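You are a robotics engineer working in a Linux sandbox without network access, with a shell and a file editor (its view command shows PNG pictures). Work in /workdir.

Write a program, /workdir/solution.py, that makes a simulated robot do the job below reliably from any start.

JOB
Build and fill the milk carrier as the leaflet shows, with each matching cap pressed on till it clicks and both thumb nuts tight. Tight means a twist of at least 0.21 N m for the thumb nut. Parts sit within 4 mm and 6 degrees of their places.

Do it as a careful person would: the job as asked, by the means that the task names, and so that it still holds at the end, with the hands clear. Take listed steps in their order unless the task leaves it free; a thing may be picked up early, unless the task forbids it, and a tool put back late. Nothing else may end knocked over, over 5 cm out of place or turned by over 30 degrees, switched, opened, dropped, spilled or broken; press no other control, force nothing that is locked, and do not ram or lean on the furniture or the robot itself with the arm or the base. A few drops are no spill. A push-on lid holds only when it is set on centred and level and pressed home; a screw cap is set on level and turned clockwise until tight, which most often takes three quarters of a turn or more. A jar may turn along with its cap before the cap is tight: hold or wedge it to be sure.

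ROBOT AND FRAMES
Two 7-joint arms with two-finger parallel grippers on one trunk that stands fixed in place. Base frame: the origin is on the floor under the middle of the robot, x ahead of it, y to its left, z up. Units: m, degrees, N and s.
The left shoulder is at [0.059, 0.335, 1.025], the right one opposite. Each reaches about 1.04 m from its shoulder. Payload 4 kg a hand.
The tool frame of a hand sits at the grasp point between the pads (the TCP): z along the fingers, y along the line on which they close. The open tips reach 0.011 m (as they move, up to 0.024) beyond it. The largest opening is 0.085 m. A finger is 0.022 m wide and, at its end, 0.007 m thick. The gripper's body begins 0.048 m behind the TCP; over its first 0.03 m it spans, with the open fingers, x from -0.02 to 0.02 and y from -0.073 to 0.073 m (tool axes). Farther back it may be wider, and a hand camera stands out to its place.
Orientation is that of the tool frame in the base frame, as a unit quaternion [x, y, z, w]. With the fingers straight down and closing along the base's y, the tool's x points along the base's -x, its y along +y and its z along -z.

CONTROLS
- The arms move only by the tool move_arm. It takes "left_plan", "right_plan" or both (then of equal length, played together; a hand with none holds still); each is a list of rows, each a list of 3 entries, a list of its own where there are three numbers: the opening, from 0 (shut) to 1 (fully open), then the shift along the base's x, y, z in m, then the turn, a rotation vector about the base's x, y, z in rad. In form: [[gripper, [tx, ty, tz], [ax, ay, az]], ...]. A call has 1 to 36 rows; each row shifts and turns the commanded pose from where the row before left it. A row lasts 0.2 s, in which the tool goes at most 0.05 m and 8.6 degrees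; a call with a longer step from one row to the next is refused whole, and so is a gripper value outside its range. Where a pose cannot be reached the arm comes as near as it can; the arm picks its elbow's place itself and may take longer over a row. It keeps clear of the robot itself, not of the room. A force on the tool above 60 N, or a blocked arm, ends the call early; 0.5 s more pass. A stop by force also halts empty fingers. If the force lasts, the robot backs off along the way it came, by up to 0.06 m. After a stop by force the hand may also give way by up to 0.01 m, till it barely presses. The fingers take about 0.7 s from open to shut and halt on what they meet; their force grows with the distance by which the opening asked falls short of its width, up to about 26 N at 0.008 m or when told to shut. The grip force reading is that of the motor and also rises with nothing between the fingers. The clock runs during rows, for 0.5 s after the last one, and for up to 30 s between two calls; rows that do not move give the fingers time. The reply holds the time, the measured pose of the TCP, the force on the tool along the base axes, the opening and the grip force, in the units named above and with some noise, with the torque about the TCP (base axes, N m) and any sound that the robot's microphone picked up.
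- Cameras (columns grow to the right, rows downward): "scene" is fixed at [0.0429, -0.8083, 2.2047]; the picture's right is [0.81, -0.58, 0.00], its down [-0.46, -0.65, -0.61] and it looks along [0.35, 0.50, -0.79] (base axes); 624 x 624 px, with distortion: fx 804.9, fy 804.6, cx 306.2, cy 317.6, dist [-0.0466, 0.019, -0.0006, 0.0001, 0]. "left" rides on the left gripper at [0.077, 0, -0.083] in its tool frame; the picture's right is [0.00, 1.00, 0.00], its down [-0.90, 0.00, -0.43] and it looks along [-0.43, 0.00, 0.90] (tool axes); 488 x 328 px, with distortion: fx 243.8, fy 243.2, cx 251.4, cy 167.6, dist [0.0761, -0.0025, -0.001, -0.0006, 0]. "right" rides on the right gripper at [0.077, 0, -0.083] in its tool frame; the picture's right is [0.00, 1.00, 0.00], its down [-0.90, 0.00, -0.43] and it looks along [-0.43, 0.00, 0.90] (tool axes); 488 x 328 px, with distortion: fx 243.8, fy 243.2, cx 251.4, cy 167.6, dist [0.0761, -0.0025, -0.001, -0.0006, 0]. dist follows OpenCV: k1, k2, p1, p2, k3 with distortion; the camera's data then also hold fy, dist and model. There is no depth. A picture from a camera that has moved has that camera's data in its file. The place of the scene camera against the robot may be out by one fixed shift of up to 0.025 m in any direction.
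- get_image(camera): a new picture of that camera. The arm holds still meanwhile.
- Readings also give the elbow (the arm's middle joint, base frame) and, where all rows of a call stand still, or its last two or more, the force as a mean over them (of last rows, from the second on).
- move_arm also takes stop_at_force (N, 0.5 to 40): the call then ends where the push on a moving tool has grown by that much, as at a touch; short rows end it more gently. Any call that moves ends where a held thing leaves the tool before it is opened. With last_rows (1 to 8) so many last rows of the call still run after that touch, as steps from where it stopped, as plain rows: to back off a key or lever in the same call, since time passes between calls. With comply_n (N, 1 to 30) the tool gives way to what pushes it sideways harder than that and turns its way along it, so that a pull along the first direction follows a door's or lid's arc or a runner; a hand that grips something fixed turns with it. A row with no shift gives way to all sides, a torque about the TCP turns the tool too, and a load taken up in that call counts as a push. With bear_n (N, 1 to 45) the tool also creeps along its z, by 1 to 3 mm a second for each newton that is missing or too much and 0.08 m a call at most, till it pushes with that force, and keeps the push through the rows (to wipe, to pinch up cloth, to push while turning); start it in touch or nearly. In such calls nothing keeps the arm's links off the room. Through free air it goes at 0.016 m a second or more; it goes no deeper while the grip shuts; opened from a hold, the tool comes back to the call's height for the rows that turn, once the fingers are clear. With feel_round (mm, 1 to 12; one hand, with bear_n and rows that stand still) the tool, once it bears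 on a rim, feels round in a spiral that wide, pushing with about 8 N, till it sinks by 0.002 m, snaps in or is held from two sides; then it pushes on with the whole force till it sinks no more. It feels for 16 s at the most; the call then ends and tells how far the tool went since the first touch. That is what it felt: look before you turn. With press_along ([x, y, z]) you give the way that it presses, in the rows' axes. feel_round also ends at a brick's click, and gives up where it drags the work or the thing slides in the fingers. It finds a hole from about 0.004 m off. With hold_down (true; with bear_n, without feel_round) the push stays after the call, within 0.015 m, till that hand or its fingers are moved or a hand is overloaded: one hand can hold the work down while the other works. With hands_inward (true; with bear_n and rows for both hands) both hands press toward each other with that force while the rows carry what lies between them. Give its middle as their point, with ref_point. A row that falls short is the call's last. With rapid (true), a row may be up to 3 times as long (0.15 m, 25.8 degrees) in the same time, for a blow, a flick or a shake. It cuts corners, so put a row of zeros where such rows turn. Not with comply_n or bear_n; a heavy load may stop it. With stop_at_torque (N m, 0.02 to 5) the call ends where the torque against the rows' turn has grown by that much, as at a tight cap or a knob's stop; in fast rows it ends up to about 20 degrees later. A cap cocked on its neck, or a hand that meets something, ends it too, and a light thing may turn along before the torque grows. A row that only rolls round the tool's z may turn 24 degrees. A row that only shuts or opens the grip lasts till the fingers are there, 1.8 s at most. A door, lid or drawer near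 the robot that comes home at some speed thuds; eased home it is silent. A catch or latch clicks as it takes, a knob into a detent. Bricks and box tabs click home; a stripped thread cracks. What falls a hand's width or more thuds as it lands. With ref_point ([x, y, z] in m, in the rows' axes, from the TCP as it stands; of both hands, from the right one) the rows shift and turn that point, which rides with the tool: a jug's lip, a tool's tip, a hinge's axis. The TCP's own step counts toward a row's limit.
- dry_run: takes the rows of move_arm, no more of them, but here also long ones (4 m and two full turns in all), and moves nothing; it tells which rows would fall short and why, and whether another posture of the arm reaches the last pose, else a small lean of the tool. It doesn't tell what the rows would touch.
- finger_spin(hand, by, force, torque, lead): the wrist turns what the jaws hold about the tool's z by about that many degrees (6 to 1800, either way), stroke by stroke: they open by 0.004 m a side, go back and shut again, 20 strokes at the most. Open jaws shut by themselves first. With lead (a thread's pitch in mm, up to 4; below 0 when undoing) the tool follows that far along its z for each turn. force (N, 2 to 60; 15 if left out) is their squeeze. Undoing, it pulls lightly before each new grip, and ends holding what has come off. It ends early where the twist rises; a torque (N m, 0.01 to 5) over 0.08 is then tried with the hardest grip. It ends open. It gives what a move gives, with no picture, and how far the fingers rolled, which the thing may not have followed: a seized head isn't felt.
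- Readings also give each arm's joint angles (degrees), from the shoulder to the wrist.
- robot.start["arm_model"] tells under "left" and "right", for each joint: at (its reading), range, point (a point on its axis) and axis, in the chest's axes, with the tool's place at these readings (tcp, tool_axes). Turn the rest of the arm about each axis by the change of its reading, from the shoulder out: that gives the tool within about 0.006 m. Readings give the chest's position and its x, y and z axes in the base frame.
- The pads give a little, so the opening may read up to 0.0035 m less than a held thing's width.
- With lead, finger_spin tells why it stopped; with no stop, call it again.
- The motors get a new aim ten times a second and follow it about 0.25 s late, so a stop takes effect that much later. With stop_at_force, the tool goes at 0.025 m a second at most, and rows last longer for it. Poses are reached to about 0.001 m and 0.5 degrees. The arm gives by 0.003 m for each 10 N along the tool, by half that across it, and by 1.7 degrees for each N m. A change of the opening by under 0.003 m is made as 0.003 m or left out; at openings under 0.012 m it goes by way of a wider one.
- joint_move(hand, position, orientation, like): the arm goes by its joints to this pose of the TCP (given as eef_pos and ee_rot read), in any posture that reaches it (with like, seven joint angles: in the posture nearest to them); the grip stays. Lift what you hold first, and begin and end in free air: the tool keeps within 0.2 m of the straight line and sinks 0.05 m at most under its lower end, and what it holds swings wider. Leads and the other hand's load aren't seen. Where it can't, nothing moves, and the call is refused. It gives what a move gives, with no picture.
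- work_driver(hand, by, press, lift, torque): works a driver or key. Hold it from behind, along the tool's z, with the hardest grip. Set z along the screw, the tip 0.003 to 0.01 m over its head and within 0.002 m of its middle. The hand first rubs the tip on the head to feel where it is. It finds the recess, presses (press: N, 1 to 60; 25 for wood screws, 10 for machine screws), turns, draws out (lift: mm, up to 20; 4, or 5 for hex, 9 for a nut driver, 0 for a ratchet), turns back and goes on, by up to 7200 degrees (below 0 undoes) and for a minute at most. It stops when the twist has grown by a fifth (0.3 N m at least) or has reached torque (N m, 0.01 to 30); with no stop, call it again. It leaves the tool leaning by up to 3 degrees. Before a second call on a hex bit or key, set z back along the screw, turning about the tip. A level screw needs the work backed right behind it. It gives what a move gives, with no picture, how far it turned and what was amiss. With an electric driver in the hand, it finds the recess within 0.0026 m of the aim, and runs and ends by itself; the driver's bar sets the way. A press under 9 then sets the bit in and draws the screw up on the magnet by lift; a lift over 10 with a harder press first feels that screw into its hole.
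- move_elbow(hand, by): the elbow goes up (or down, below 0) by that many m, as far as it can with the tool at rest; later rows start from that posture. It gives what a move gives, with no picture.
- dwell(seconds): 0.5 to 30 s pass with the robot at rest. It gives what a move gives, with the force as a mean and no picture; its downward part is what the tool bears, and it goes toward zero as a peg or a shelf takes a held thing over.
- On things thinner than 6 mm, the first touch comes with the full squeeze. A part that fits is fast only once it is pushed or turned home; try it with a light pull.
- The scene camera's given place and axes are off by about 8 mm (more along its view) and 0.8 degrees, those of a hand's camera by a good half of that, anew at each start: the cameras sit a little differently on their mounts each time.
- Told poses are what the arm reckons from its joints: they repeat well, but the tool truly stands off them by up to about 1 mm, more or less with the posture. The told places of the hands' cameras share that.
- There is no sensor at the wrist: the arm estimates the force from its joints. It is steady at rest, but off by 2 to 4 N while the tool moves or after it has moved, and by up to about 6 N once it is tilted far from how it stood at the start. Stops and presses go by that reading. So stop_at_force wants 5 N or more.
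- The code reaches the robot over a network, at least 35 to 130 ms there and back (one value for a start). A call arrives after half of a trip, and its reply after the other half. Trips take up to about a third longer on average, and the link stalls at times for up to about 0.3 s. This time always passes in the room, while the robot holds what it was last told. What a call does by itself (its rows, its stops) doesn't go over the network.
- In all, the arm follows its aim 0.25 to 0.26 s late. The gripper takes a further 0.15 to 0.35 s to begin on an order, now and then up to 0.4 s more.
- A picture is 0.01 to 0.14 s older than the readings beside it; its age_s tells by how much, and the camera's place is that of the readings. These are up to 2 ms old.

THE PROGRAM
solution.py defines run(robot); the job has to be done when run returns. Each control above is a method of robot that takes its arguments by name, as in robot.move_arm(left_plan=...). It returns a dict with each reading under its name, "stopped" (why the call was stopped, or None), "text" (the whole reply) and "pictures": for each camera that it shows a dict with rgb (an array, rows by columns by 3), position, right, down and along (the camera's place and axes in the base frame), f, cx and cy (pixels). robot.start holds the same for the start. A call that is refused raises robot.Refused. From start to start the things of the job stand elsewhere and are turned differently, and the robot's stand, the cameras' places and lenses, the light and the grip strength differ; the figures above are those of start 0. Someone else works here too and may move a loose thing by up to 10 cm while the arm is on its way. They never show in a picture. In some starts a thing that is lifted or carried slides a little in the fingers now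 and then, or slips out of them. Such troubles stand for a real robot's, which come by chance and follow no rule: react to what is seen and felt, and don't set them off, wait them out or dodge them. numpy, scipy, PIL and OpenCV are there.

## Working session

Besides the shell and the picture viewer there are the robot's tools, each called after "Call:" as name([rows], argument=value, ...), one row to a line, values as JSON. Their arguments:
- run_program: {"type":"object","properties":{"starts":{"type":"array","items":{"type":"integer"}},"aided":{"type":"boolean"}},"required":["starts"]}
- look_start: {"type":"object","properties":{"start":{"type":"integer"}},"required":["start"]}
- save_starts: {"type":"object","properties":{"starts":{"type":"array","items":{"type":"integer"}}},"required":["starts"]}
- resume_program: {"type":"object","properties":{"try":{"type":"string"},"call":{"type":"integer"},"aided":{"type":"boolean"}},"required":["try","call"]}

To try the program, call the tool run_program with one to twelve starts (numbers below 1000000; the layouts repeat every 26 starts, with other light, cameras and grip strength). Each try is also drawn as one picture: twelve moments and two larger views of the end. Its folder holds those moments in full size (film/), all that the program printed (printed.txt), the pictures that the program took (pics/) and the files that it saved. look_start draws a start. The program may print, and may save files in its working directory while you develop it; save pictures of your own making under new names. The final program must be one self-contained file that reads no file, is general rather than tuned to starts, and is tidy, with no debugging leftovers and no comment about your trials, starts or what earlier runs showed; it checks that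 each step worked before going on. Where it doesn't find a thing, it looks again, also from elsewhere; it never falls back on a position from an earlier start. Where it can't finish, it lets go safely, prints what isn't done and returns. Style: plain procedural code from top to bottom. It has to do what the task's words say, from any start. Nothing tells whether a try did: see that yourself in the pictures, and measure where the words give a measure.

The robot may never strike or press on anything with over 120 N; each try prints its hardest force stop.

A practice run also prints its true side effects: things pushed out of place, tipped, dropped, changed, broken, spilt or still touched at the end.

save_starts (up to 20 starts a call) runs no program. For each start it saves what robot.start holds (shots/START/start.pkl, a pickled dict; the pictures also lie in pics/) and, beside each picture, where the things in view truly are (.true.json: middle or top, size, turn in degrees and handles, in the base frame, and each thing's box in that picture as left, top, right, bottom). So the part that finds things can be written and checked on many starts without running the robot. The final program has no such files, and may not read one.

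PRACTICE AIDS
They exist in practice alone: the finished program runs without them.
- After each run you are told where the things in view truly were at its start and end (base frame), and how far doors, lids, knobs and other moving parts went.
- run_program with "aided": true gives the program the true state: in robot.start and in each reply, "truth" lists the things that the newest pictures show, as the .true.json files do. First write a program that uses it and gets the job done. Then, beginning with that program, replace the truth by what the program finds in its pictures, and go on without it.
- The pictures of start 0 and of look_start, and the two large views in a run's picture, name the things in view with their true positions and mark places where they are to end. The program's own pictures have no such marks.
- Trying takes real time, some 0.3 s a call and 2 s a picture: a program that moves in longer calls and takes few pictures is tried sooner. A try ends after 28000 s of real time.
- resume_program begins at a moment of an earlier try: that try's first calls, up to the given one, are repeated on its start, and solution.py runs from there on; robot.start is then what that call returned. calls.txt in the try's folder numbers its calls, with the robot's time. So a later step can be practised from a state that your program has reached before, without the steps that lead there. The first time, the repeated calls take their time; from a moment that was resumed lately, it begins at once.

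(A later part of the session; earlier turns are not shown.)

```bash
cd /workdir && cat src/c_vision.py src/c_wvision2.py
```

```text
# ---------------------------------------------------------------- seeing

def make_view(camera, picture):
    view = {"camera": camera, "image": picture["rgb"].astype(np.float32), "told": np.eye(4), "hand": NOTHING,
            "lens": (picture["f"], picture["fy"], picture["cx"], picture["cy"], *picture["dist"])}
    view["told"][:3] = np.column_stack([picture[key] for key in ("right", "down", "along", "position")])
    if camera in SIDES:
        view["tool"] = tool(camera)
        view["tool"][:3, :3] = view["told"][:3, :3] @ CAMERA_AXES.T
        view["told"][:3, 3] = placed(view["tool"], CAMERA_AT)
        view["hand"] = view["tool"] @ hand_boxes(float(np.clip(reading(camera, "opening"), 0, WIDEST)))[6:]
    return view


def snap(camera):
    view = make_view(camera, STATE["robot"].get_image(camera=camera)["pictures"][camera])
    if camera in SIDES and HANDS[camera]["holds"]:
        THINGS[HANDS[camera]["holds"]]["at"] = view["tool"] @ HANDS[camera]["grip"]
    return view


def moved(where, twist):
    """The frame shifted and turned in its own axes."""
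    step = np.eye(4)
    step[:3, :3], step[:3, 3] = cv2.Rodrigues(np.array(twist[3:], float))[0], twist[:3]
    return where @ step


def eye_of(view):
    return moved(view["told"], HANDS[view["camera"]]["mount"]) if view["camera"] in SIDES else view["told"]


def project(view, points, eye=None):
    """The pixels of points, and whether they lie in the picture."""
    eye = eye_of(view) if eye is None else eye
    local = (points - eye[:3, 3]) @ eye[:3, :3]
    fx, fy, cx, cy, k1, k2, p1, p2, k3 = view["lens"]
    x, y = local[..., 0] / np.maximum(local[..., 2], 0.005), local[..., 1] / np.maximum(local[..., 2], 0.005)
    r = np.minimum(x * x + y * y, 3.0)
    scale = 1 + r * (k1 + r * (k2 + r * k3))
    u = fx * (x * scale + 2 * p1 * x * y + p2 * (r + 2 * x * x)) + cx
    v = fy * (y * scale + 2 * p2 * x * y + p1 * (r + 2 * y * y)) + cy
    (rows, columns), rim = view["image"].shape[:2], view.get("rim", 3)
    return np.stack([u, v], -1), (local[..., 2] > 0.02) & (u > rim) & (u < columns - 1 - rim) & (v > rim) & (v < rows - 1 - rim)


def tints(view):
    logs = np.log(cv2.GaussianBlur(view["image"], (0, 0), 0.8) + 4)
    return np.dstack([logs[..., 0] - logs[..., 1], logs[..., 1] - logs[..., 2], logs[..., 1]])


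def table_grey(views):
    """The most common nearly neutral tint of middling brightness."""
    samples = np.vstack([tints(view)[::3, ::3].reshape(-1, 3) for view in views])
    samples = samples[(np.abs(samples - [0.02, 0.06, 4.65]) < [0.16, 0.16, 0.55]).all(1)]
    grey = np.median(samples, axis=0)
    for width in (0.08, 0.05, 0.04):
        grey = np.median(samples[(np.abs(samples - grey)[:, :2] < width).all(1)], axis=0)
    return grey


def colour_map(view):
    """For each pixel, one bit for each colour that it may have."""
    if "colours" not in view:
        tint = tints(view) - STATE.get(view["camera"] + " grey", table_grey([view]))
        view["colours"] = sum(2 ** bit * (cv2.inRange(tint, np.array(span[::2], float), np.array(span[1::2], float)) > 0)
                              for bit, span in enumerate(COLOURS.values()))
    return view["colours"]


def cover_map(view, names):
    """For each pixel, the height of the tallest known thing or finger that it shows."""
    cover = np.zeros(view["image"].shape[:2], np.float32)
    boxes = np.concatenate([boxes_of(names), view["hand"]])
    corners = (boxes[:, None, :3] @ np.array(list(itertools.product((-1, 1), (-1, 1), (-1, 1), (1,))))[..., None])[..., 0]
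    pixels, tops = np.clip(project(view, corners)[0], -2000, 2000), corners[..., 2].max(1)
    for i in np.argsort(tops):
        cv2.fillConvexPoly(cover, cv2.convexHull(pixels[i].round().astype(np.int32)), float(tops[i]))
    return cv2.dilate(cover, np.ones((5, 5), np.uint8))


def movables(but=()):
    return [name for name in THINGS if name not in ("table", "leaflet", *but)]


def probe(views, covers, samples, spots, is_round):
    """For a thing at each of the spots (x, y, z, yaw): in how many views each sample has its colour, and in how many it shows."""
    wanted = samples[:, 3].round().astype(int)
    hits, shown = np.zeros((2, len(spots), len(samples)))
    for view, cover in zip(views, covers):
        away = view["told"][:2, 3] - spots[:, :2]
        turn = np.exp(1j * (np.arctan2(away[:, 1:], away[:, :1]) if is_round else spots[:, 3:])) * (samples[:, 0] + 1j * samples[:, 1])
        points = spots[:, None, :3] + np.stack([turn.real, turn.imag, 0 * turn.real + samples[:, 2]], -1)
        pixels, inside = project(view, points)
        u, v = np.where(inside[..., None], pixels + 0.5, 0).astype(int).transpose(2, 0, 1)
        inside &= cover[v, u] < points[..., 2] + 0.001
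        hits += inside & ((colour_map(view)[v, u] & np.abs(wanted) > 0) == (wanted > 0))
        shown += inside
    return hits, shown


def candidates(of_kind, views, middle, radius, step=0.005, yaws=None):
    """Frames within the radius at which the colours fit this kind of thing, best first, with their scores."""
    model, covers = KINDS[of_kind], [cover_map(view, movables()) for view in views]
    samples, is_round = model["probes"], not model["symmetry"]
    if yaws is None:
        yaws = np.arange(0, model["symmetry"] or 0.1, min(1.5 * step / model["radius"], 20 * DEG))
    grid = np.mgrid[-radius:radius:step, -radius:radius:step].reshape(2, -1).T
    grid = grid[np.linalg.norm(grid, axis=1) < radius] + middle[:2]
    grid = np.column_stack([grid, np.full(len(grid), model["height"]), np.full(len(grid), yaws[len(yaws) // 2])])
    hits, shown = probe(views, covers, samples[:1], grid, is_round)
    grid = grid[(hits[:, 0] > 0.3 * shown[:, 0]) | (of_kind == "table")]
    spots, scores = [], []
    for yaw in yaws:
        spots.append(np.column_stack([grid[:, :3], np.full(len(grid), yaw)]))
        hits, shown = probe(views, covers, samples, spots[-1], is_round)
        scores.append(((hits + 0.1) / (shown + 0.2)) @ samples[:, 4])
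    spots, scores = np.vstack(spots), np.concatenate(scores)
    while len(spots) and scores.max() > 0.55:
        best = np.argmax(scores)
        yield frame(*spots[best]), scores[best]
        keep = np.linalg.norm((spots - spots[best])[:, :2], axis=1) > 0.025
        spots, scores = spots[keep], scores[keep]


def trace(view, name, span):
    """The points on a thing's edges that the view shows, their pixels and normals, and the contrast along each normal."""
    edges, where, eye = model_of(name)["edges"], THINGS[name]["at"], eye_of(view)
    points = placed(where, edges[:, :3])
    along, first, second = (edges[:, 3:12].reshape(-1, 3, 3) @ where[:3, :3].T).transpose(1, 0, 2)
    sight = eye[:3, 3] - points
    distance = np.linalg.norm(sight, axis=1)
    widths = np.column_stack([(first * sight).sum(1), (second * sight).sum(1)]) * edges[:, 12:] * view["lens"][0] / distance[:, None] ** 2
    outline = widths[:, 0] * widths[:, 1] < 0
    crease = (widths.min(1) > 2) & ((first * second).sum(1) < 0.87)
    pixels, inside = project(view, points)
    tangent = project(view, points + 0.001 * along)[0] - pixels
    keep = np.flatnonzero(inside & (outline | crease) & (np.linalg.norm(tangent, axis=1) > 0.3e-3 * view["lens"][0] / distance))
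    if len(keep):
        keep = keep[~hidden(eye[:3, 3], points[keep], np.concatenate([boxes_of(movables([name])), view["hand"]]))]
    if len(keep):
        keep = keep[~hidden(eye[:3, 3], points[keep], boxes_of([name]), 0.006)]
    if not len(keep):
        return None
    pixels, tangent = pixels[keep], unit(tangent[keep])
    normal = tangent[:, ::-1] * [-1, 1]
    half = int(4 * (np.clip(1.5 * span * view["lens"][0] / distance[keep].min(), 0, 45) + 4))
    line = pixels[:, None] + normal[:, None] * (np.arange(-half - 3, half + 4) / 4)[:, None]
    profile = sum(cv2.remap(view["image"], *(line + k * tangent[:, None]).astype(np.float32).transpose(2, 0, 1), cv2.INTER_CUBIC,
                            borderMode=cv2.BORDER_REPLICATE) for k in (-1, 0, 1)) / 3
    contrast = np.linalg.norm(profile[:, 6:] - profile[:, :-6], axis=2)
    level = cv2.blur(profile.mean(2), (25, 1))[:, 3:-3]
    return {"view": view, "points": edges[keep, :3], "pixels": pixels, "normal": normal, "contrast": contrast / (level + 30)}


def trace_all(views, name, span):
    """The traces of a thing and of the boards that it carries, with their points in its own frame."""
    traces = []
    for view, part in itertools.product(views, members(name)):
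        seen = trace(view, part, span) if part == name or THINGS[part]["kind"] not in LOOSE else None
        if seen:
            traces.append(dict(seen, points=placed(np.linalg.inv(THINGS[name]["at"]) @ THINGS[part]["at"], seen["points"])))
    return traces


def shifts(seen, where, eye=None):
    """How far along their normals the traced points lie, in pixels, with the thing at another frame."""
    return ((project(seen["view"], placed(where, seen["points"]), eye)[0] - seen["pixels"]) * seen["normal"]).sum(1)


def peaks(seen, near, width):
    """The place of the best edge within `width` pixels of `near` on each normal, and its weight."""
    contrast = seen["contrast"]
    half, rows = contrast.shape[1] // 2, np.arange(len(contrast))
    away = (np.arange(-half + 1, half) / 4 - near[:, None]) / width
    top = (contrast[:, 1:-1] >= contrast[:, 2:]) & (contrast[:, 1:-1] > contrast[:, :-2]) & (np.abs(away) < 1)
    merit = top * contrast[:, 1:-1] * (1 - 0.7 * away ** 2)
    index = np.argmax(merit, axis=1) + 1
    before, peak, after = contrast[rows, index - 1], contrast[rows, index], contrast[rows, index + 1]
    place = (index - half + 0.5 * (before - after) / np.minimum(before - 2 * peak + after, -1e-9)) / 4
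    weight = (merit.max(1) > 0) * np.clip((peak - 0.04) / 0.15, 0, 1)
    return np.where(weight > 0, place, near), weight


def edge_strength(view, pixels, normals):
    """How well pixels lie on edges that run across these normals: near 1 on clear edges and 0 off them."""
    if "tensor" not in view:
        image = cv2.GaussianBlur(cv2.resize(view["image"], None, fx=3, fy=3, interpolation=cv2.INTER_CUBIC), (0, 0), 2)
        dy, dx = np.gradient(image, 1 / 3, axis=(0, 1))
        tensor = np.dstack([(dx * dx).sum(2), 2 * (dx * dy).sum(2), (dy * dy).sum(2)])
        usual = cv2.GaussianBlur(tensor[..., 0] + tensor[..., 2], (0, 0), 8) + (0.02 * (image.mean(2) + 30)) ** 2
        view["tensor"] = tensor / (2.5 * usual[..., None])
    u, v = np.moveaxis((3 * pixels + 1.5).astype(int), -1, 0)
    return np.minimum((view["tensor"][v, u] * (normals[..., [0, 0, 1]] * normals[..., [0, 1, 1]])).sum(-1), 1.2)


def edge_match(view, frames, points, normals, weights):
    """For each frame, the weighted mean edge strength at a thing's points."""
    pixels, inside = project(view, points @ frames[:, :3, :3].transpose(0, 2, 1) + frames[:, None, :3, 3])
    return (inside * edge_strength(view, pixels * inside[..., None], normals)) @ weights / np.maximum(inside @ weights, 0.7 * weights.sum())


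def on_table(name):
    """The ways in which a thing can move on the table, each scaled to move its edges by about one unit."""
    model = model_of(name)
    return np.diag([1, 1, 0, 0, 0, 1 / model["radius"]])[[0, 1, 5] if model["symmetry"] else [0, 1]]


def align(name, views, span, ways=None, stiffness=None):
    """Move a thing's model onto its edges in the views, by up to `span` in each of the ways.

    Returns the share of its edge points that lie on edges and the uncertainty of each way.
    """
    ways = on_table(name) if ways is None else ways
    stiffness = np.full(len(ways), 0.3 / span) if stiffness is None else stiffness
    start, total = THINGS[name]["at"], np.zeros(len(ways))
    for coarse in (True, False):
        traces = trace_all(views, name, span if coarse else 0.001)
        if not traces:
            return 0.0, np.full(len(ways), span)
        slopes = [np.column_stack([shifts(seen, moved(start, (total + 1e-4 * way) @ ways)) for way in np.eye(len(ways))]) / 1e-4 for seen in traces]
        slope, step = np.vstack(slopes), np.zeros(len(ways))
        if coarse:
            count = min(len(ways), 3)
            steps = int(np.clip(span * np.percentile(np.abs(slope[:, :count]).max(1), 80), 2, 11 if count == 3 else 30))
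            grid = np.array(list(itertools.product(np.linspace(-span, span, 2 * steps + 1), repeat=count)), np.float32)
            merit = np.zeros(len(grid))
            for seen, part in zip(traces, slopes):
                few = slice(None, None, 1 + len(slope) // 500)
                contrast = np.tanh(seen["contrast"][few] / 0.25)
                index = np.clip(4 * grid @ part[few, :count].T.astype(np.float32) + contrast.shape[1] / 2, 0, contrast.shape[1] - 1)
                merit += contrast[np.arange(len(contrast)), index.astype(int)].sum(1)
            step[:count] = grid[np.argmax(merit * (1 - 0.03 * (grid ** 2).sum(1) / span ** 2))]
        for width in (2.5, 2.0) if coarse else (1.5, 1.5):
            place, weight = np.hstack([peaks(seen, part @ step, width) for seen, part in zip(traces, slopes)])
            for _ in range(4):
                trust = weight / (1 + ((place - slope @ step) / (0.3 * width)) ** 2)
                normal = slope.T @ (slope * trust[:, None]) + np.diag(stiffness ** 2)
                step = np.linalg.solve(normal, slope.T @ (trust * place) - stiffness ** 2 * total)
        total = total + step
        set_frame(name, moved(start, total @ ways))
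    share = np.mean((weight > 0.3) * (np.abs(place - slope @ step) < 0.8)) * min(1, len(place) / 12)
    return share, 0.5 * np.sqrt(np.diag(np.linalg.inv(normal)))


def search(of_kind, count, views, middle, radius, span=0.006, least=1.15, **grid):
    """The frames of up to `count` new things of a kind within the radius, whose colours and edges both fit."""
    tried = []
    for where, score in itertools.islice(candidates(of_kind, views, middle, radius, **grid), 2 * count + 4):
        add_thing("trial", of_kind, where)
        share = align("trial", views, span)[0]
        tried.append((score + share, THINGS.pop("trial")["at"]))
    taken, found = boxes_of(movables() if of_kind in LOOSE else []), []
    for merit, where in sorted(tried, key=lambda trial: -trial[0]):
        boxes = where @ KINDS[of_kind]["boxes"]
        if merit > least and len(found) < count and gaps(boxes[None], taken)[0] > -0.006:
            found.append(where)
            taken = np.concatenate([taken, boxes])
    return found


def search_edges(name, views, radius, turn, heights):
    """Look for a known thing around its last place by its edges alone, at these heights. Returns whether it was found."""
    start, model, tried = THINGS[name]["at"], model_of(name), []
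    grid = np.mgrid[-radius:radius:0.002, -radius:radius:0.002].reshape(2, -1).T
    grid = np.array([frame(x, y) for x, y in grid if np.hypot(x, y) < radius])
    for height in heights:
        level = frame(*start[:2, 3], height, yaw_of(start))
        set_frame(name, level)
        traces = trace_all(views, name, 0.001)
        few = slice(None, None, 1 + sum(len(seen["points"]) for seen in traces) // 240)
        for yaw in np.arange(-turn, turn, 0.003 / model["radius"]) if model["symmetry"] else [0]:
            frames = grid @ level @ frame(yaw=yaw)
            weights = [np.ones(len(seen["points"][few])) for seen in traces]
            merit = sum(edge_match(seen["view"], frames, seen["points"][few], seen["normal"][few], weight) * weight.sum()
                        for seen, weight in zip(traces, weights)) / (sum(map(len, weights)) + 20)
            tried.append((np.max(merit), frames[np.argmax(merit)]))
    best, most = start, 0.5
    twins = boxes_of([each for each in THINGS if each != name and model_of(each) is model])
    for _, where in sorted(tried, key=lambda trial: -trial[0])[:8]:
        set_frame(name, where)
        share = align(name, views, 0.003)[0]
        if share > most and gaps(boxes_of([name])[None], twins)[0] > -0.002:
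            best, most = THINGS[name]["at"], share
    set_frame(name, best)
    return best is not start


def paint_of(name, views):
    """Whether a bottle's label or a cap is red or green; None if the views don't show it."""
    spot = np.array([[*THINGS[name]["at"][:3, 3], 0]])
    samples = model_of(name)["probes"]
    samples = samples[samples[:, 3] == PAINT]
    covers = [cover_map(view, movables([name])) for view in views]
    red, green = (probe(views, covers, samples * [1, 1, 1, colours(paint) / PAINT, 1], spot, True)[0].sum() for paint in ("red", "green"))
    return "red" if red > 2 * green + 1 else "green" if green > 2 * red + 1 else None


def trace_pads(view, span):
    """The trace of the shut pads, at the depth at which they fit the view best."""
    options = []
    for depth in (0, -span / 2.5, span / 2.5):
        add_thing("pads", "pads", view["tool"] @ PADS @ frame(z=depth))
        options.append((align("pads", [view], span, np.eye(6)[:2])[0], trace(view, "pads", 0.001)))
    del THINGS["pads"]
    return max(options, key=lambda option: option[0])[1]


def calibrate(views):
    """Fit the mounts of the hands' cameras to the edges of the floor and of the shut pads."""
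    blends = []
    for side in SIDES:
        own = [view for view in views if view["camera"] == side]
        blends += [dict(view, image=np.mean([each["image"] for each in own], axis=0), hand=NOTHING) for view in own[:1]]
    for floor_span, pad_span in ((0.016, None), (0.002, 0.012), (0.002, 0.002), (0.001, 0.001)):
        floor, found = THINGS["floor"]["at"], []
        for view in views:
            if align("floor", [view], floor_span)[0] > 0.4:
                found.append((None, trace(view, "floor", 0.001)))
            THINGS["floor"]["at"] = floor
        found += [(view["tool"] @ PADS, trace_pads(view, pad_span)) for view in blends if pad_span]
        found = [(where, seen, *peaks(seen, np.zeros(len(seen["points"])), 1.5)) for where, seen in found if seen]

        def misfit(values):
            at, mount = moved(floor, values[12:] @ on_table("floor")), dict(zip(SIDES, values[:12].reshape(2, 6)))
            errors = [(shifts(seen, at if where is None else where, moved(seen["view"]["told"], mount[seen["view"]["camera"]])) - place) * weight
                      for where, seen, place, weight in found]
            return np.concatenate(errors + [values * ([100, 100, 100, 50, 50, 50] * 2 + [10] * 3)])

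        values = np.concatenate([HANDS[side]["mount"] for side in SIDES] + [np.zeros(3)])
        values = least_squares(misfit, values, loss="soft_l1", f_scale=0.3, x_scale=1e-3, max_nfev=25).x
        THINGS["floor"]["at"] = moved(floor, values[12:] @ on_table("floor"))
        for side, mount in zip(SIDES, values[:12].reshape(2, 6)):
            HANDS[side]["mount"] = mount


# ---------------------------------------------------------------- finding a thing however it lies

def rays_of(view, pixels):
    fx, fy, cx, cy, *lens = view["lens"]
    flat = cv2.undistortPoints(np.reshape(pixels, (-1, 1, 2)).astype(float), np.array([[fx, 0, cx], [0, fy, cy], [0, 0, 1]]), np.array(lens))
    return unit(np.dstack([flat, np.ones((len(flat), 1))]) @ eye_of(view)[:3, :3].T).reshape(*np.shape(pixels)[:-1], 3)


def with_depths(view, boxes):
    """The view with each pixel's distance to the nearest of these boxes or of the fingers."""
    eye, rays = eye_of(view)[:3, 3], rays_of(view, np.indices(view["image"].shape[1::-1]).T[::2, ::2])
    depths = np.full(rays.shape[:2], 9.0)
    for inverse in np.linalg.inv(np.concatenate([boxes, view["hand"]])):
        start, step = placed(inverse, eye), rays @ inverse[:3, :3].T + 1e-12
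        near, far = ((-np.sign(step) - start) / step).max(2), ((np.sign(step) - start) / step).min(2)
        depths = np.where((0 < near) & (near < far), np.minimum(depths, near), depths)
    return dict(view, depths=cv2.erode(depths, np.ones((2, 2))))


def in_sight(view, points):
    """The pixels of points, and whether they lie in the picture with nothing known in front of them."""
    pixels, inside = project(view, points)
    pixels = np.where(inside[..., None], pixels, 0)
    u, v = np.moveaxis((pixels / 2).astype(int), -1, 0)
    return pixels, inside & (np.linalg.norm(points - eye_of(view)[:3, 3], axis=-1) < view["depths"][v, u] + 0.005)


def on_edges(view, points, along):
    """How well points lie on edges of the picture that run along their directions, and whether they are in sight."""
    pixels, seen = in_sight(view, points)
    tangent = unit(project(view, points + 0.001 * along)[0] - pixels)
    return edge_strength(view, pixels, tangent[..., ::-1] * [-1, 1]), seen


def has_colour(view, points, tint):
    pixels, seen = in_sight(view, points)
    u, v = np.moveaxis((pixels + 0.5).astype(int), -1, 0)
    return seen & (colour_map(view)[v, u] & tint > 0), seen


def lines_in(view):
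    """The rays to the two ends of each straight edge in a picture."""
    large = cv2.resize(view["image"], None, fx=2, fy=2, interpolation=cv2.INTER_CUBIC)
    found = [cv2.createLineSegmentDetector().detect(np.clip(16 * np.sqrt(np.abs(large[..., k])), 0, 255).astype(np.uint8))[0] for k in (0, 2)]
    ends = np.concatenate([lines.reshape(-1, 2, 2) for lines in found if lines is not None]) / 2 - 0.25
    return rays_of(view, ends[np.linalg.norm(ends[:, 0] - ends[:, 1], axis=1) > 12])


def stray_edges(views, middle, radius, known):
    """The straight edges in space, best first, that several views show around a place and that lie on nothing known."""
    found = []
    for (a, rays_a), (b, rays_b) in itertools.permutations([(eye_of(view)[:3, 3], lines_in(view)) for view in views], 2):
        planes = unit(np.cross(rays_b[:, 0], rays_b[:, 1]))
        ends = a + rays_a[:, None] * ((planes @ (b - a))[:, None] / (np.einsum("iek,jk->ije", rays_a, planes) + 1e-12))[..., None]
        centres = ends.mean(2)
        within = (unit(centres - b) @ np.ones(3) < 9) & ((unit(centres - b)[:, :, None] * rays_b).sum(-1).min(2) > (rays_b[:, 0] * rays_b[:, 1]).sum(1))
        steep = np.abs(unit(np.cross(rays_a[:, 0], rays_a[:, 1])) @ planes.T) < 0.98
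        near = (np.linalg.norm((centres - middle)[..., :2], axis=2) < radius) & (np.abs(ends[..., 2] - TABLE - 0.135).max(2) < 0.135)
        found.append(ends[within & steep & near & (np.linalg.norm(ends[:, :, 0] - ends[:, :, 1], axis=2) < 0.25)])
    ends = np.concatenate(found)
    steps = ends[:, 1:] - ends[:, :1]
    points = ends[:, :1] + np.linspace(0.05, 0.95, 10)[:, None] * steps
    looks = [on_edges(view, points, unit(steps)) for view in views]
    merit = sum(((match - 0.45) * seen).mean(1) for match, seen in looks) * np.linalg.norm(steps[:, 0], axis=1) ** 0.5
    best = np.argsort(-merit)[:1500]
    dots = np.tile(box(0, 1e-5, 0, 1e-5, 0, 1e-5), (len(best), 3, 1, 1))
    dots[..., :3, 3] = points[best][:, [1, 5, 8]]
    best, kept = best[(gaps(dots.reshape(-1, 1, 4, 4), known).reshape(-1, 3) > 0.0025).sum(1) > 1], []
    for i in best:
        if len(kept) < 24 and all(np.linalg.norm(np.cross(ends[i] - other[0], unit(other[1] - other[0])), axis=1).max() > 0.003 for other in kept):
            kept.append(ends[i])
    return kept


def frames_on_edges(model, edges):
    """Frames that put a thing's edge on one of these, and a face next to it through another one."""
    rows, found = model["edges"], [NOTHING]
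    own = np.tile(np.eye(4), (4, len(rows), 1, 1))
    for k, (sign, face) in enumerate(itertools.product((-1, 1), (6, 9))):
        along, normal = sign * rows[:, 3:6], rows[:, face:face + 3]
        own[k, :, :3] = np.stack([along, np.cross(normal, along), normal, rows[:, :3]], -1)
    own = own.reshape(-1, 4, 4)
    for first, second in itertools.permutations(edges, 2):
        along, between_them = unit(first[1] - first[0]), second - first.mean(0)
        normal = np.cross(along, between_them)
        normal = normal[np.argmax(np.linalg.norm(normal, axis=1))]
        if np.linalg.norm(normal) > 0.012 and np.abs(between_them @ unit(normal)).max() < 0.004:
            for normal in (unit(normal), -unit(normal)):
                pair = np.eye(4)
                pair[:3] = np.column_stack([along, np.cross(normal, along), normal, first.mean(0)])
                ends = own[:, :3] @ np.linalg.inv(pair) @ np.vstack([np.vstack([first, second]).T, np.ones(4)])
                fits = ((ends > rows[:, :3].min(0)[:, None] - 0.003) & (ends < rows[:, :3].max(0)[:, None] + 0.003)).all((1, 2))
                found.append(pair @ np.linalg.inv(own[fits]) if normal[2] > -0.3 else NOTHING)
    return np.concatenate(found)


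def frames_on_colour(model, tint, views, middle, radius, dice):
    """Frames, turned at random, that put the heart of a thing's painted part where the views show its colour."""
    points = np.mgrid[-radius:radius:0.005, -radius:radius:0.005, 0.005:0.22:0.005].reshape(3, -1).T + [*middle[:2], TABLE]
    hits, shown = np.sum([has_colour(view, points, tint) for view in views], axis=0)
    points = points[(hits > 1) & (hits > 0.7 * shown)]
    frames = np.tile(np.eye(4), (30000 if len(points) else 0, 1, 1))
    if len(points):
        frames[:, :3, :3] = Rotation.from_quat(dice.normal(size=(len(frames), 4))).as_matrix()
        frames[:, :3, 3] = dice.choice(points, len(frames)) - frames[:, :3, :3] @ model["painted"].mean(0)
    return frames


def likeness(model, tint, views, frames, count):
    """For each frame, by how much the edges that the thing would show outweigh those that are missing, and its colour too."""
    rows = model["edges"][np.linspace(0, len(model["edges"]) - 1, min(count, len(model["edges"]))).astype(int)]
    axes, merit = frames[:, :3, :3].transpose(0, 2, 1), np.zeros(len(frames))
    points, along, first, second = (rows[:, k:k + 3] @ axes for k in (0, 3, 6, 9))
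    points += frames[:, None, :3, 3]
    for view in views:
        sight = eye_of(view)[:3, 3] - points
        first_shows, second_shows = (first * sight).sum(2) > 0, (second * sight).sum(2) > 0
        shows = np.where((rows[:, 6:9] * rows[:, 9:12]).sum(1) < 0.87, first_shows | second_shows, first_shows ^ second_shows)
        match, seen = on_edges(view, points, along)
        merit += ((match - 0.25) * (shows & seen)).mean(1)
        if tint:
            hits, seen = has_colour(view, model["painted"] @ axes + frames[:, None, :3, 3], tint)
            merit += 0.5 * (hits - 0.8 * seen).mean(1)
    return merit


def likeliest(model, tint, views, frames, known, dice):
    """A few distinct frames for a thing, bred from these by keeping the likeliest that rest on something and stirring them."""
    heart = frame(*model["edges"][:, :3].mean(0))
    size = np.linalg.norm(model["edges"][:, :3] - heart[:3, 3], axis=1).max()
    for spread in (0.004, 0.003, 0.002, 0.0015, 0.001, 0.0007, 0):
        merit = np.concatenate([likeness(model, tint, views, some, 60 if len(frames) > 5000 else 130) for some in np.array_split(frames, 1 + len(frames) // 2000)])
        best = np.argsort(-merit)[:1500]
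        frames, merit = frames[best], merit[best] - 60 * np.maximum(np.abs(gaps(frames[best, None] @ model["boxes"], known)) - 0.002 - spread, 0)
        cells = np.round(((frames @ heart)[:, :3] * [0, 0, size, 1]).reshape(-1, 12) / (0.012 if spread == 0 else 0.004))
        order = np.argsort(-merit)
        frames = frames[order[np.sort(np.unique(cells[order], axis=0, return_index=True)[1])][:150 if spread else 5]]
        if spread:
            stirs = np.tile(np.eye(4), (len(frames), 20, 1, 1))
            stirs[:, 1:, :3, :3] = Rotation.from_rotvec(dice.normal(size=(len(frames) * 19, 3)) * spread / size).as_matrix().reshape(-1, 19, 3, 3)
            stirs[:, 1:, :3, 3] = dice.normal(size=(len(frames), 19, 3)) * spread / 2
            frames = (frames[:, None] @ heart @ stirs @ np.linalg.inv(heart)).reshape(-1, 4, 4)
    return frames
```

```bash
cd /workdir && cat src/d_plan.py src/e_look.py | head -c 29500
```

```text
# ---------------------------------------------------------------- planning

# A way to hold a thing: its width between the pads, the room left on each side of it, the height of the finger tips on it,
# the places along it, the hand's leans and its turns against the thing, and how far it is lifted straight up.
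Hold = namedtuple("Hold", "width spare height places leans turns lift", defaults=((0,), range(-40, 46, 5), (0,), 0.012))
HOLDS = {"end board": [Hold(0.01, 0.005, 0.133, (-0.034, -0.029, 0.029, 0.034), range(-30, 31, 3), (0, 180), 0.024)],
         "long divider": [Hold(0.012, 0.004, 0.037, (-0.045, -0.012, -0.006, 0, 0.006, 0.012, 0.045), range(-30, 31, 3), lift=0.022)],
         "side board": [Hold(0.008, 0.004, 0.04, np.arange(-0.04, 0.041, 0.01), lift=0.022)],
         "short divider": [Hold(0.006, 0.003, 0.03, (-0.03, -0.024, 0.024, 0.03), lift=0.022)],
         "block": [Hold(0.026, 0.006, 0.074), Hold(0.053, 0.005, 0.078, turns=(90,))],
         "bottle": [Hold(0.033, 0.007, 0.121)],
         "cap": [Hold(0.04, 0.007, 0.002)],
         "nut": [Hold(0.028, 0.007, 0.002)],
         "bar": [Hold(0.017, 0.004, 0.002, np.arange(-0.06, 0.061, 0.02))],
         "floor": [Hold(0.006, 0.01, ROD_TOP - 0.022, turns=(0, 30, -30))]}
CRUISE, HOVER, RAKE, MARGIN = TABLE + 0.16, 0.04, 0.07, 0.024


def boxes_but(*names):
    return boxes_of([name for name in THINGS if name not in names])


def obstacles(side):
    """The boxes of the things that a hand doesn't hold, and of the other hand."""
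    idle = HANDS[other(side)]
    return np.concatenate([boxes_but(HANDS[side]["holds"]), frame_of(idle["aim"]) @ hand_boxes(idle["opening"])])


def outline_of(side):
    """The boxes of a hand and of what it holds, in its tool frame."""
    hand = HANDS[side]
    if not hand["holds"]:
        return hand_boxes(hand["opening"])
    return np.concatenate([hand_boxes(hand["hold"].width), hand["grip"] @ model_of(hand["holds"])["boxes"]])


def room(poses, outline, fixed, far=0.03):
    poses = np.atleast_2d(poses)
    return np.concatenate([[]] + [gaps(frames_of(poses[first:first + 200])[:, None] @ outline, fixed, far) for first in range(0, len(poses), 200)])


def lowest(poses, outline):
    boxes = frames_of(poses)[:, None] @ outline
    return (boxes[..., 2, 3] - np.abs(boxes[..., 2, :3]).sum(-1)).min(1)


def within_reach(side, pose, margin=0.012):
    """The pose, leaned and shifted sideways as little as it takes to bring it well within reach."""
    steps = np.diag([0.01, 0.01, 0, 0, 2 * DEG, 2 * DEG])
    for _ in range(60):
        trials = pose + np.vstack([np.zeros(6), steps, -steps])
        best = np.argmax(np.minimum(limits(side, trials) - margin, 0).sum(0))
        if best == 0:
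            break
        pose = trials[best]
    return pose


def strain(side, path, outline, fixed):
    """By how much a path leaves the arm's reach or comes nearer to things than its ends make it."""
    poses = np.vstack([path[0], between(path, 0.012, 4 * DEG)])
    free, inside = room(poses, outline, fixed, 0.02), reach(side, poses)
    way = gone(poses * [1, 1, 1, 0.3, 0.3, 0.3])
    needed = np.minimum(np.minimum(free[0] + 0.04 * way, free[-1] + 0.04 * (way[-1] - way)), 0.02) - 0.002
    return np.maximum(needed - free, 0) + np.maximum(min(inside[0], inside[-1], 0) - 0.001 - inside, 0)


def route(side, goal):
    """The corners of a way to the goal: up above the loose things, across and down again."""
    start, outline, fixed = HANDS[side]["aim"], outline_of(side), obstacles(side)
    corners = np.array([start, (start + goal) / 2, goal])
    if np.linalg.norm((goal - start)[:2]) < 0.04 or lowest(corners, outline).min() > CRUISE:
        if not strain(side, [start, goal], outline, fixed).any():
            return [goal]
    best, least = None, np.inf
    for height in CRUISE + np.array([0, 0.045, 0.075, 0.11, 0.15]):
        via = corners
        for _ in range(2):
            via = np.array([within_reach(side, pose + UP * max(0, height - low)) for pose, low in zip(via, lowest(via, outline))])
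        cost = strain(side, [start, *via, goal], outline, fixed).sum()
        if cost < least:
            best, least = via, cost
        if cost == 0:
            break
    dice = np.random.default_rng(1)
    for _ in range(400):
        if least == 0:
            break
        via = best + dice.normal(size=(3, 6)) * [0.02, 0.02, 0.02, 0.15, 0.06, 0.06] * dice.choice([0, 0, 0.3, 1, 2.5], (3, 1))
        cost = strain(side, [start, *via, goal], outline, fixed).sum() + np.maximum(CRUISE - 0.005 - lowest(via[1], outline)[0], 0)
        if cost < least:
            best, least = via, cost
    if strain(side, [start, *best, goal], outline, fixed).max() > 0.004:
        raise Trouble("no clear way for the " + side + " hand")
    return [*best, goal]


def lowered(poses, outline, fixed, needed):
    """The poses at the least heights at which they have the room needed, and how far that is above their heights over the bare table."""
    poses = poses + UP * (TABLE + needed - lowest(poses, outline))[:, None]
    blocked, rise = np.flatnonzero(room(poses, outline, fixed) < needed), np.zeros(len(poses))
    rise[blocked] = 0.32
    for step in 0.32 / 2 ** np.arange(1, 7):
        rise[blocked] -= step * (room(poses[blocked] + UP * (rise[blocked, None] - step), outline, fixed) >= needed[blocked])
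    return poses + UP * rise[:, None], rise


def hazard(places, rise):
    """How badly a thing would fare if it slipped there: worse from high up, worse on top of others, worst near the table's edge."""
    inside = placed(np.linalg.inv(THINGS["table"]["at"]), places)[:, 0]
    return 1 + 4 * (rise > 0) + rise / 0.04 + (np.maximum(0.11 - inside, 0) / 0.022) ** 2


def cheapest(places, costs, first, last):
    """The numbers of the nodes on the cheapest way through a grid with these places and costs per length; None if there is none."""
    number = np.arange(costs.size).reshape(costs.shape)
    pairs = [(number[1:], number[:-1]), (number[:, 1:], number[:, :-1]), (number[1:, 1:], number[:-1, :-1]), (number[1:, :-1], number[:-1, 1:])]
    a, b = (np.concatenate([pair[k].ravel() for pair in pairs]) for k in (0, 1))
    weights = np.linalg.norm(places[a] - places[b], axis=1) * (costs.flat[a] + costs.flat[b])
    before = dijkstra(csr_matrix((weights + 1e-9, (a, b)), (costs.size,) * 2), False, last, True)[1]
    nodes = [first]
    while nodes[-1] not in (last, -9999):
        nodes.append(before[nodes[-1]])
    return nodes if nodes[-1] == last else None


def low_route(side, goal):
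    """Poses that lead a loaded hand to the goal as low as is clear, and where it can over the open table; None if there are none."""
    start, outline, fixed = HANDS[side]["aim"], outline_of(side), obstacles(side)
    across = np.array([*unit(np.cross(UP[:3], (goal - start)[:3])), 0, 0, 0])
    grid = np.vstack([start, between([start, goal], 0.02, 6 * DEG)])[:, None] + np.arange(-12, 13)[:, None] * 0.02 * across
    poses, ends = grid.reshape(-1, 6), np.array([start, goal])
    away = np.linalg.norm((poses[:, None] - ends) * [1, 1, 0, 0.1, 0.1, 0.1], axis=2)
    poses, rise = lowered(poses, outline, fixed, np.minimum((room(ends, outline, fixed) - 0.001 + 0.3 * away).min(1), MARGIN))
    costs = hazard((frames_of(poses) @ HANDS[side]["grip"])[:, :3, 3], rise) + np.maximum(0.01 - reach(side, poses), 0) * 1000
    nodes = cheapest(poses[:, :3], np.where(rise < 0.32, costs, np.inf).reshape(grid.shape[:2]), 12, len(poses) - 13)
    if nodes is None:
        return None
    path = np.vstack([start, poses[nodes], goal])
    path[2:-2, :2] = (path[1:-3, :2] + 2 * path[2:-2, :2] + path[3:-1, :2]) / 4
    way = gone(path * [1, 1, 0, 1, 1, 1])
    path[1:-1, 2] = (path[:, 2] - 5 * np.maximum(np.abs(way[1:-1, None] - way) - 0.015, 0)).max(1)
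    path[2:-2] = [pose if reach(side, pose)[0] > 0.002 else within_reach(side, pose, 0.003) for pose in path[2:-2]]
    return path if strain(side, path, outline, fixed).max() < 0.006 else None


def tips_at(where, lean, opening):
    """The tool frame with the finger tips at this frame's origin, pointing down and leaning toward its x."""
    return where @ frame(tilt=(0, -lean)) @ np.diag([1.0, -1, -1, 1]) @ frame(z=-tip_of(opening))


def grips_of(hold, leans=None):
    """Tool frames in the thing's own frame, and how awkward each is."""
    frames, costs = [], []
    for turn, place, lean in itertools.product(hold.turns, hold.places, np.array(hold.leans if leans is None else leans) * DEG):
        tips = hold.height + (0.011 if hold.height < 0.01 else 0.004) * abs(np.sin(lean))
        frames.append(tips_at(frame(place, 0, tips, turn * DEG), lean, hold.width))
        costs.append(0.006 * abs(lean - 5 * DEG) + 0.04 * abs(place) + 0.003 * (turn == 90))
    return np.array(frames), np.array(costs)


def turns_of(of_kind):
    """The turns about the upright after which a thing looks the same."""
    step = KINDS[of_kind]["symmetry"] or 15 * DEG
    return np.array([frame(yaw=yaw) for yaw in np.arange(0, 2 * np.pi - 0.01, step)])


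def backed(where, distance):
    """Tool frames drawn back along their fingers."""
    return where @ frame(z=-distance)


def rate(side, hold, paths, release, fixed):
    """How well a hand can follow each path of tool frames with the thing, and open and draw back at its frame number `release`."""
    width, spare = hold[:2]
    shape = paths.shape[:-3]
    paths = paths.reshape(-1, *paths.shape[-3:])
    frames = np.concatenate([paths, paths[:, [release]], backed(paths[:, [release]], 0.02), backed(paths[:, [release]], HOVER)], 1)
    poses = poses_of(side, frames).reshape(len(paths), -1, 6)
    inside = reach(side, poses.reshape(-1, 6)).reshape(len(paths), -1).min(1) - (np.ptp(poses[..., 3], axis=1) > np.pi)
    merit, good = np.full(len(paths), -np.inf), np.flatnonzero(inside > 0)
    if len(good):
        free = np.minimum(room(poses[good, :-3].reshape(-1, 6), hand_boxes(width), fixed, 0.01).reshape(len(good), -1).min(1),
                          room(poses[good, -3:].reshape(-1, 6), hand_boxes(width + 2 * spare), fixed, 0.01).reshape(len(good), -1).min(1))
        roll = np.abs(poses[good, 0, 3] - azimuth(side, poses[good, 0]))
        merit[good] = np.where(free > 0.0015, np.minimum(free, 0.007) + 0.25 * np.minimum(inside[good], 0.02) - 0.0006 * roll, -np.inf)
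    return merit.reshape(shape)


def plan(of_kind, where, ways, fixed, leans=None):
    """The best hand and grip to take a thing and lead it along one of the ways (lists of its frames); None if there is none."""
    same, best = turns_of(of_kind), None
    ways = np.concatenate([np.array(way) @ same[:, None] for way in ways])
    for side, hold in itertools.product(STATE["sides"], HOLDS[of_kind]):
        grips, costs = grips_of(hold, leans)
        starts = np.array([where, frame(z=hold.lift) @ where]) @ same[:, None]
        taking = rate(side, hold, starts @ grips[:, None, None], 0, fixed)
        useful = np.flatnonzero(np.isfinite(taking.max(1)))
        if len(useful):
            giving = rate(side, hold, ways @ grips[useful, None, None], -1, fixed)
            merit = taking[useful].max(1) + giving.max(1) - costs[useful]
            i = np.argmax(merit)
            if merit[i] > (best["merit"] if best else -np.inf):
                turn = same[np.argmax(taking[useful[i]])]
                best = {"merit": merit[i], "side": side, "hold": hold, "grip": turn @ grips[useful[i]],
                        "way": ways[np.argmax(giving[i])] @ np.linalg.inv(turn)}
    return best


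def plan_seating(of_kind, where, seats, floor, fixed):
    """A plan that brings a part to one of the seats. A nut needs an upright hand, to be turned."""
    ways = [floor @ np.array(way) for seat in seats for way in ways_to(of_kind, seat)]
    return plan(of_kind, where, ways, fixed, (0,) if of_kind == "nut" else None)


def ways_to(of_kind, seat):
    """The ways by which a part goes to its seat, as frames on the carrier's floor."""
    if of_kind == "end board":
        return [[seat @ frame(0, 0.02, 0.055), seat @ frame(z=0.028), seat]]
    if of_kind in ("long divider", "side board"):
        inward = frame(-0.45 * seat[0, 3], 0, 0.1)
        return [[inward @ seat @ frame(yaw=yaw), seat @ frame(z=0.094), seat] for yaw in (-28 * DEG, 28 * DEG)]
    return [[seat @ frame(z={"cap": 0.055, "bar": 0.05, "nut": 0.028}.get(of_kind, 0.094)), seat]]


BOTTLE_SEATS = [(x, y, "red" if x * y > 0 else "green") for x in (-0.0355, 0.0355) for y in (0.0505, -0.0505)]
SEATS = {"end board": [frame(0, -0.091), frame(0, 0.091, yaw=np.pi)],
         "long divider": [frame(yaw=90 * DEG)],
         "side board": [frame(x, yaw=90 * DEG) for x in (0.069, -0.069)],
         "short divider": [frame(0, y) for y in (-0.018, 0.018)],
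         "block": [frame(x) for x in (0.0355, -0.0355)],
         "bottle": [frame(x, y) for x, y, _ in BOTTLE_SEATS],
         "cap": [frame(x, y, 0.128) for x, y, _ in BOTTLE_SEATS],
         "bar": [frame(z=0.16, yaw=90 * DEG)],
         "nut": [frame(0, y, 0.1815) for y in (-ROD, ROD)]}


# ---------------------------------------------------------------- going places and looking

def is_held(side):
    return -0.005 < reading(side, "opening") - HANDS[side]["hold"].width < 0.008 and reading(side, "opening") > 0.002


def check_held(side):
    name = HANDS[side]["holds"]
    if name and not is_held(side):
        HANDS[side]["holds"] = None
        raise Dropped(name, side)


def elbow_room(side):
    return -placed(np.linalg.inv(STATE["wall"]), reading(side, "elbow"))[1]


def mind_elbow(side):
    """Raise an elbow that has swung out toward the wall."""
    shoulder = HANDS[side]["shoulder"]
    sideways = unit(np.cross([0, 0, 1], backed(tool(side), WRIST)[:3, 3] - shoulder))
    if elbow_room(side) < 0.12 and (reading(side, "elbow") - shoulder) @ sideways * (sideways @ STATE["wall"][:3, 1]) > 0.02:
        take_reply(STATE["robot"].move_elbow(hand=side, by=0.1))


def follow(side, path):
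    """Go along the path, in shorter stretches the nearer the elbow is to the wall. Returns why the arm was stopped, or None."""
    hand, stopped = HANDS[side], None
    while len(path) and not stopped:
        count = int(np.clip((elbow_room(side) - 0.07) / (0.012 if hand["holds"] else 0.025), 2, 36))
        stopped, path = play({side: np.vstack([hand["aim"], path[:count]])}), path[count:]
        check_held(side)
        mind_elbow(side)
    return stopped


def path_to(side, goal):
    """The steps to a pose: brisk ones for an empty hand, short ones for a loaded hand, so that a thing that slips isn't flung."""
    hand = HANDS[side]
    if not hand["holds"]:
        return between([hand["aim"], *np.repeat(route(side, goal), 2, axis=0)])
    corners = low_route(side, goal) if gone([hand["aim"], goal] * (1 - UP))[-1] > 0.04 else None
    return evenly(np.array([hand["aim"], *route(side, goal)]) if corners is None else corners, 0.016)


def go(side, goal, opening=None):
    """Travel to a pose through free air."""
    if opening is not None:
        HANDS[side]["opening"] = opening
    for _ in range(3):
        stopped = follow(side, path_to(side, goal))
        if not stopped:
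            if not HANDS[side]["holds"]:
                HANDS[side]["aim"] = goal + 0.3 * (pose_of(side, tool(side), goal[3]) - goal)
            return
        move(side, within_reach(side, HANDS[side]["aim"] + 0.02 * UP), step=0.01)
    raise Trouble(f"the {side} arm was held up: {stopped}")


def choose_parking(table):
    """Let the arms wait well apart, the left one as near the wall as is safe."""
    spare = -placed(np.linalg.inv(table), HANDS["left"]["shoulder"])[1] - 0.21
    HANDS["left"]["heading"] = yaw_of(table) + np.clip(spare / 0.38, -12 * DEG, 20 * DEG)
    HANDS["right"]["heading"] = yaw_of(table) - 20 * DEG


def park(side):
    if np.abs(HANDS[side]["aim"] - parking(side)).max() > 0.02:
        go(side, parking(side))


def travel(side, goal, opening=None):
    park(other(side))
    go(side, goal, opening)


def viewpoint(side, target, distance, heading, roll, lean, needed):
    """The pose nearest to the wanted one from which a hand's camera looks at the target, and how far off it is."""
    options = np.array(list(itertools.product(np.arange(0, 0.2, 0.025), np.array([0, -30, 30, -60, 60]) * DEG,
                                              np.array([0, -45, 45, -90, 90]) * DEG, np.arange(-30, 41, 5) * DEG)))
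    frames = np.tile(np.eye(4), (len(options), 1, 1))
    frames[:, :3, :3] = Rotation.from_euler("ZYZ", [heading, -lean, roll] + options[:, [1, 3, 2]] * [1, -1, 1]).as_matrix() @ DOWN
    eyes = target - (distance + options[:, :1]) * (frames[:, :3, :3] @ CAMERA_AXES[:, 2])
    frames[:, :3, 3] = eyes - frames[:, :3, :3] @ CAMERA_AT
    poses, costs = poses_of(side, frames), np.abs(options) @ [6, 1, 1, 1.5]
    outline, fixed = outline_of(side), boxes_but(HANDS[side]["holds"])
    good = (reach(side, poses) > 0.004) & (lowest(poses, outline) > STATE["ceiling"])
    for i in sorted(np.flatnonzero(good), key=costs.__getitem__)[:300]:
        if room(poses[i], outline, fixed)[0] > 0.025 and not (needed and hidden(eyes[i], target[None], boxes_of(needed), 0.004)[0]):
            return poses[i], costs[i]
    return None, np.inf


def watch(target, distance, heading=None, roll=0.0, lean=26 * DEG, sides=None, past=()):
    """A list with a view of the target, past the named things, from the hand that does it best; empty if none can."""
    options = []
    for side in sides or STATE["sides"]:
        pose, cost = viewpoint(side, target, distance, azimuth(side, target) if heading is None else heading, roll, lean, list(past))
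        options.append((cost + np.linalg.norm(target - HANDS[side]["shoulder"]), side, pose))
    _, side, pose = min(options, key=lambda option: option[0])
    if pose is None:
        return []
    travel(side, pose, None if HANDS[side]["holds"] else 0.0)
    return [snap(side)]


def by_distance(point, sides=SIDES):
    return sorted(sides, key=lambda side: np.linalg.norm(point[:3] - HANDS[side]["shoulder"]))


def learn_grey(views):
    for side in {view["camera"] for view in views}:
        STATE[side + " grey"] = table_grey([view for view in views if view["camera"] == side])
    for view in views:
        view.pop("colours", None)


def scene_middle():
    """The frame on the table at which the scene camera is aimed, with x away from the robot."""
    scene = STATE["robot"].start["pictures"]["scene"]
    position, along = np.array(scene["position"]), np.array(scene["along"])
    middle = position + along * (TABLE - position[2]) / along[2]
    return frame(*middle, np.arctan2(middle[1], middle[0]))


def find_floor():
    """Look where the scene camera is aimed, and then around there, for the carrier's floor."""
    ahead, views = scene_middle(), []
    for offset in ((0, 0), (-0.05, -0.15), (-0.05, 0.15), (0.1, 0), (0, -0.3)):
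        target = placed(ahead, [*offset, 0])
        views += watch(target, 0.45, sides=by_distance(target)[:1])
        found = search("floor", 1, views[-2:], target, 0.4, span=0.012, least=1.2, step=0.01)
        if found:
            flip = abs(wrapped(yaw_of(found[0]) - yaw_of(ahead))) > np.pi / 2
            add_thing("floor", "floor", found[0] @ frame(yaw=np.pi * flip))
            return views
    raise Trouble("the carrier's floor was not found")


def find_fixed(of_kind, views, middle, radius, **options):
    """Find a large thing, with more views of where it should be if these don't show it."""
    for distance, roll in ((0.45, 0), (0.5, 40 * DEG), (0.5, -40 * DEG), (None, None)):
        found = search(of_kind, 1, views, middle, radius, span=0.012, least=0.85, **options)
        if found:
            return add_thing(of_kind, of_kind, found[0])
        views += watch(middle, distance, roll=roll) if distance else []
    raise Trouble(f"the {of_kind} was not found")


def find_loose(views):
    """Add the loose things that are still missing and that the views show. Returns whether all are known."""
    middle = placed(THINGS["table"]["at"], [0.25, -0.55, 0])
    for of_kind, count in LOOSE.items():
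        missing = [name for name in (f"{of_kind} {k + 1}" for k in range(count)) if name not in THINGS]
        for name, where in zip(missing, search(of_kind, len(missing), views, middle, 0.62, least=1.35) if missing else []):
            add_thing(name, of_kind, where)
            if of_kind in ("bottle", "cap"):
                paint = THINGS[name]["paint"] = paint_of(name, views)
                if not paint or sum(THINGS[each]["paint"] == paint for each in named(of_kind)) > 2:
                    del THINGS[name]
    return sum(thing["kind"] in LOOSE for thing in THINGS.values()) == sum(LOOSE.values())


def complete(views):
    """Look over the table from more sides until all the loose things are known."""
    for roll in (50 * DEG, -50 * DEG, None):
        if find_loose(views):
            return
        for x, y in itertools.product((0.12, 0.35), (-0.12, -0.4, -0.7, -0.95)) if roll else ():
            views += watch(placed(THINGS["table"]["at"], [x, y, 0]), 0.4, roll=roll)
    raise Trouble("some of the parts were not found")


def survey():
    """Find the floor, the rack and the furniture, and learn how the hands' cameras sit. Until it is seen, the wall is taken to be near."""
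    THINGS.clear()
    STATE.update(ceiling=TABLE + 0.25, sides=SIDES, wall=frame(*HANDS["left"]["shoulder"], yaw_of(scene_middle())) @ frame(y=0.15))
    for side in SIDES:
        move(side, np.array([*HANDS[side]["aim"][:2], 1.1, *HANDS[side]["aim"][3:]]), parking(side), opening=0.0)
    views = find_floor()
    middle = THINGS["floor"]["at"][:3, 3]
    STATE["sides"] = [side for side in SIDES if np.linalg.norm(middle - HANDS[side]["shoulder"]) < 0.92] or by_distance(middle)[:1]
    for side, (roll, lean) in itertools.product(STATE["sides"], ((-80, 15), (0, 26), (80, 15))):
        views += watch(middle, 0.36, roll=roll * DEG, lean=lean * DEG, sides=[side])
    views = [view for view in views if view["camera"] in STATE["sides"]]
    learn_grey(views)
    calibrate(views)
    find_fixed("rack", views, middle, 0.45, step=0.008)
    for name, of_kind, y, z in RACK:
        add_thing(name, of_kind, THINGS["rack"]["at"] @ frame(0, y, z), "rack")
    away = THINGS["rack"]["at"][:3, 3] - middle
    ahead = frame(*middle[:2], TABLE, np.arctan2(-away[0], away[1]))
    for y in (0.12, 0.36):
        views += watch(placed(ahead, [-0.1, y, 0]), 0.45, yaw_of(ahead))
    find_fixed("table", views, placed(ahead, [-0.22, 0.58, 0]), 0.25, step=0.012, yaws=yaw_of(ahead) + np.arange(-24, 25, 1.5) * DEG)
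    table = STATE["wall"] = THINGS["table"]["at"]
    choose_parking(table)
    for x, y, lean in ((0.14, -0.12, 26), (0.3, -0.15, 35), (0.3, -0.5, 35), (0.1, -0.6, 26), (0.3, -0.85, 35), (0.1, -0.9, 26)):
        views += watch(placed(table, [x, y, 0]), 0.45, yaw_of(table), lean=lean * DEG)
    learn_grey(views)
    find_fixed("leaflet", views, placed(ahead, [0.22, 0, 0]), 0.25, step=0.008, yaws=yaw_of(table) + np.arange(-30, 31, 2) * DEG)
    align("rack", views, 0.003)
    STATE.update(ceiling=CRUISE, survey=views)
    complete(views)


def has_left(name, views):
    """Whether the views show neither a loose thing's colour nor its edges at its place."""
    model, where = model_of(name), THINGS[name]["at"]
    hits, shown = probe(views, [cover_map(view, movables([name])) for view in views], model["probes"][model["probes"][:, 3] == model["probes"][0, 3]],
                        np.array([[*where[:3, 3], yaw_of(where)]]), not model["symmetry"])
    return np.mean(shown > 0) > 0.75 and hits.sum() < 0.3 * shown.sum() and not locate(name, views, (0.004,))


def search_colours(name, views, radius):
    """Look for a loose thing on the table around its last place. Returns whether it was found."""
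    thing = THINGS.pop(name)
    for where in search(thing["kind"], 2, views, thing["at"][:3, 3], radius, least=1.35):
        THINGS[name] = dict(thing, at=where)
        if "paint" not in thing or paint_of(name, views) == thing["paint"]:
            return True
    THINGS[name] = thing
    return False


def find_again(name):
    """Look for a thing that isn't where it was: near there first, then farther off."""
    middle, views = np.array([*THINGS[name]["at"][:2, 3], TABLE]), []
    if THINGS[name]["kind"] in LOOSE:
        for roll, radius in ((0, 0.15), (60, 0.15), (-60, 0.3), (0, 0.6)):
            views += watch(middle, 0.25 + 0.4 * radius, roll=roll * DEG)
            if search_colours(name, views, radius):
                return
    else:
        for rolls, radius, turn in (((0,), 0.03, 15), ((60, -60), 0.12, 35)):
            views = [view for roll in rolls for view in watch(middle, 0.42, roll=roll * DEG)]
            if search_edges(name, views, radius, turn * DEG, [model_of(name)["height"]]):
                return
    raise Trouble(f"the {THINGS[name]['kind']} was not found again")


def find_settled(name, views):
    """Find where a thing has come to rest: on whatever lay below it, or else on the table nearby."""
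    where, lowest_height = THINGS[name]["at"], model_of(name)["height"]
    THINGS[name]["on"] = None
    middle = np.array([*where[:2, 3], (where[2, 3] + TABLE) / 2 + np.ptp(model_of(name)["edges"][:, 2]) / 2])
    views = views + [view for roll in (55, -55) for view in watch(middle, 0.28, roll=roll * DEG)]
    found = search_edges(name, views, 0.02, 12 * DEG, np.arange(lowest_height, where[2, 3] + 0.01, 0.002))
    if not found or THINGS[name]["at"][2, 3] < lowest_height + 0.003:
        THINGS[name]["at"] = frame(*THINGS[name]["at"][:2, 3], lowest_height, yaw_of(THINGS[name]["at"]))
    if not found:
        find_again(name)


def loose_things():
    held = [hand["holds"] for hand in HANDS.values()]
    return [name for name, thing in THINGS.items() if thing["kind"] in LOOSE and not thing["on"] and name not in held]


def refresh(views):
    """Find the loose things again that the views show to have left their places. Returns whether there were any."""
    before = {name: THINGS[name]["at"] for name in loose_things()}
    gone = [name for name in before if has_left(name, views)]
    for name in gone:
        find_again(name)
    return any(np.linalg.norm((THINGS[name]["at"] - before[name])[:3, 3]) > 0.005 for name in gone)


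def locate(name, views, spans=(0.003, 0.012)):
    """Take a thing's exact place from the views. Returns whether they show it there."""
    before = THINGS[name]["at"]
    for span in spans:
        if align(name, views, span)[0] > 0.5:
            return True
        set_frame(name, before)
    return False
```

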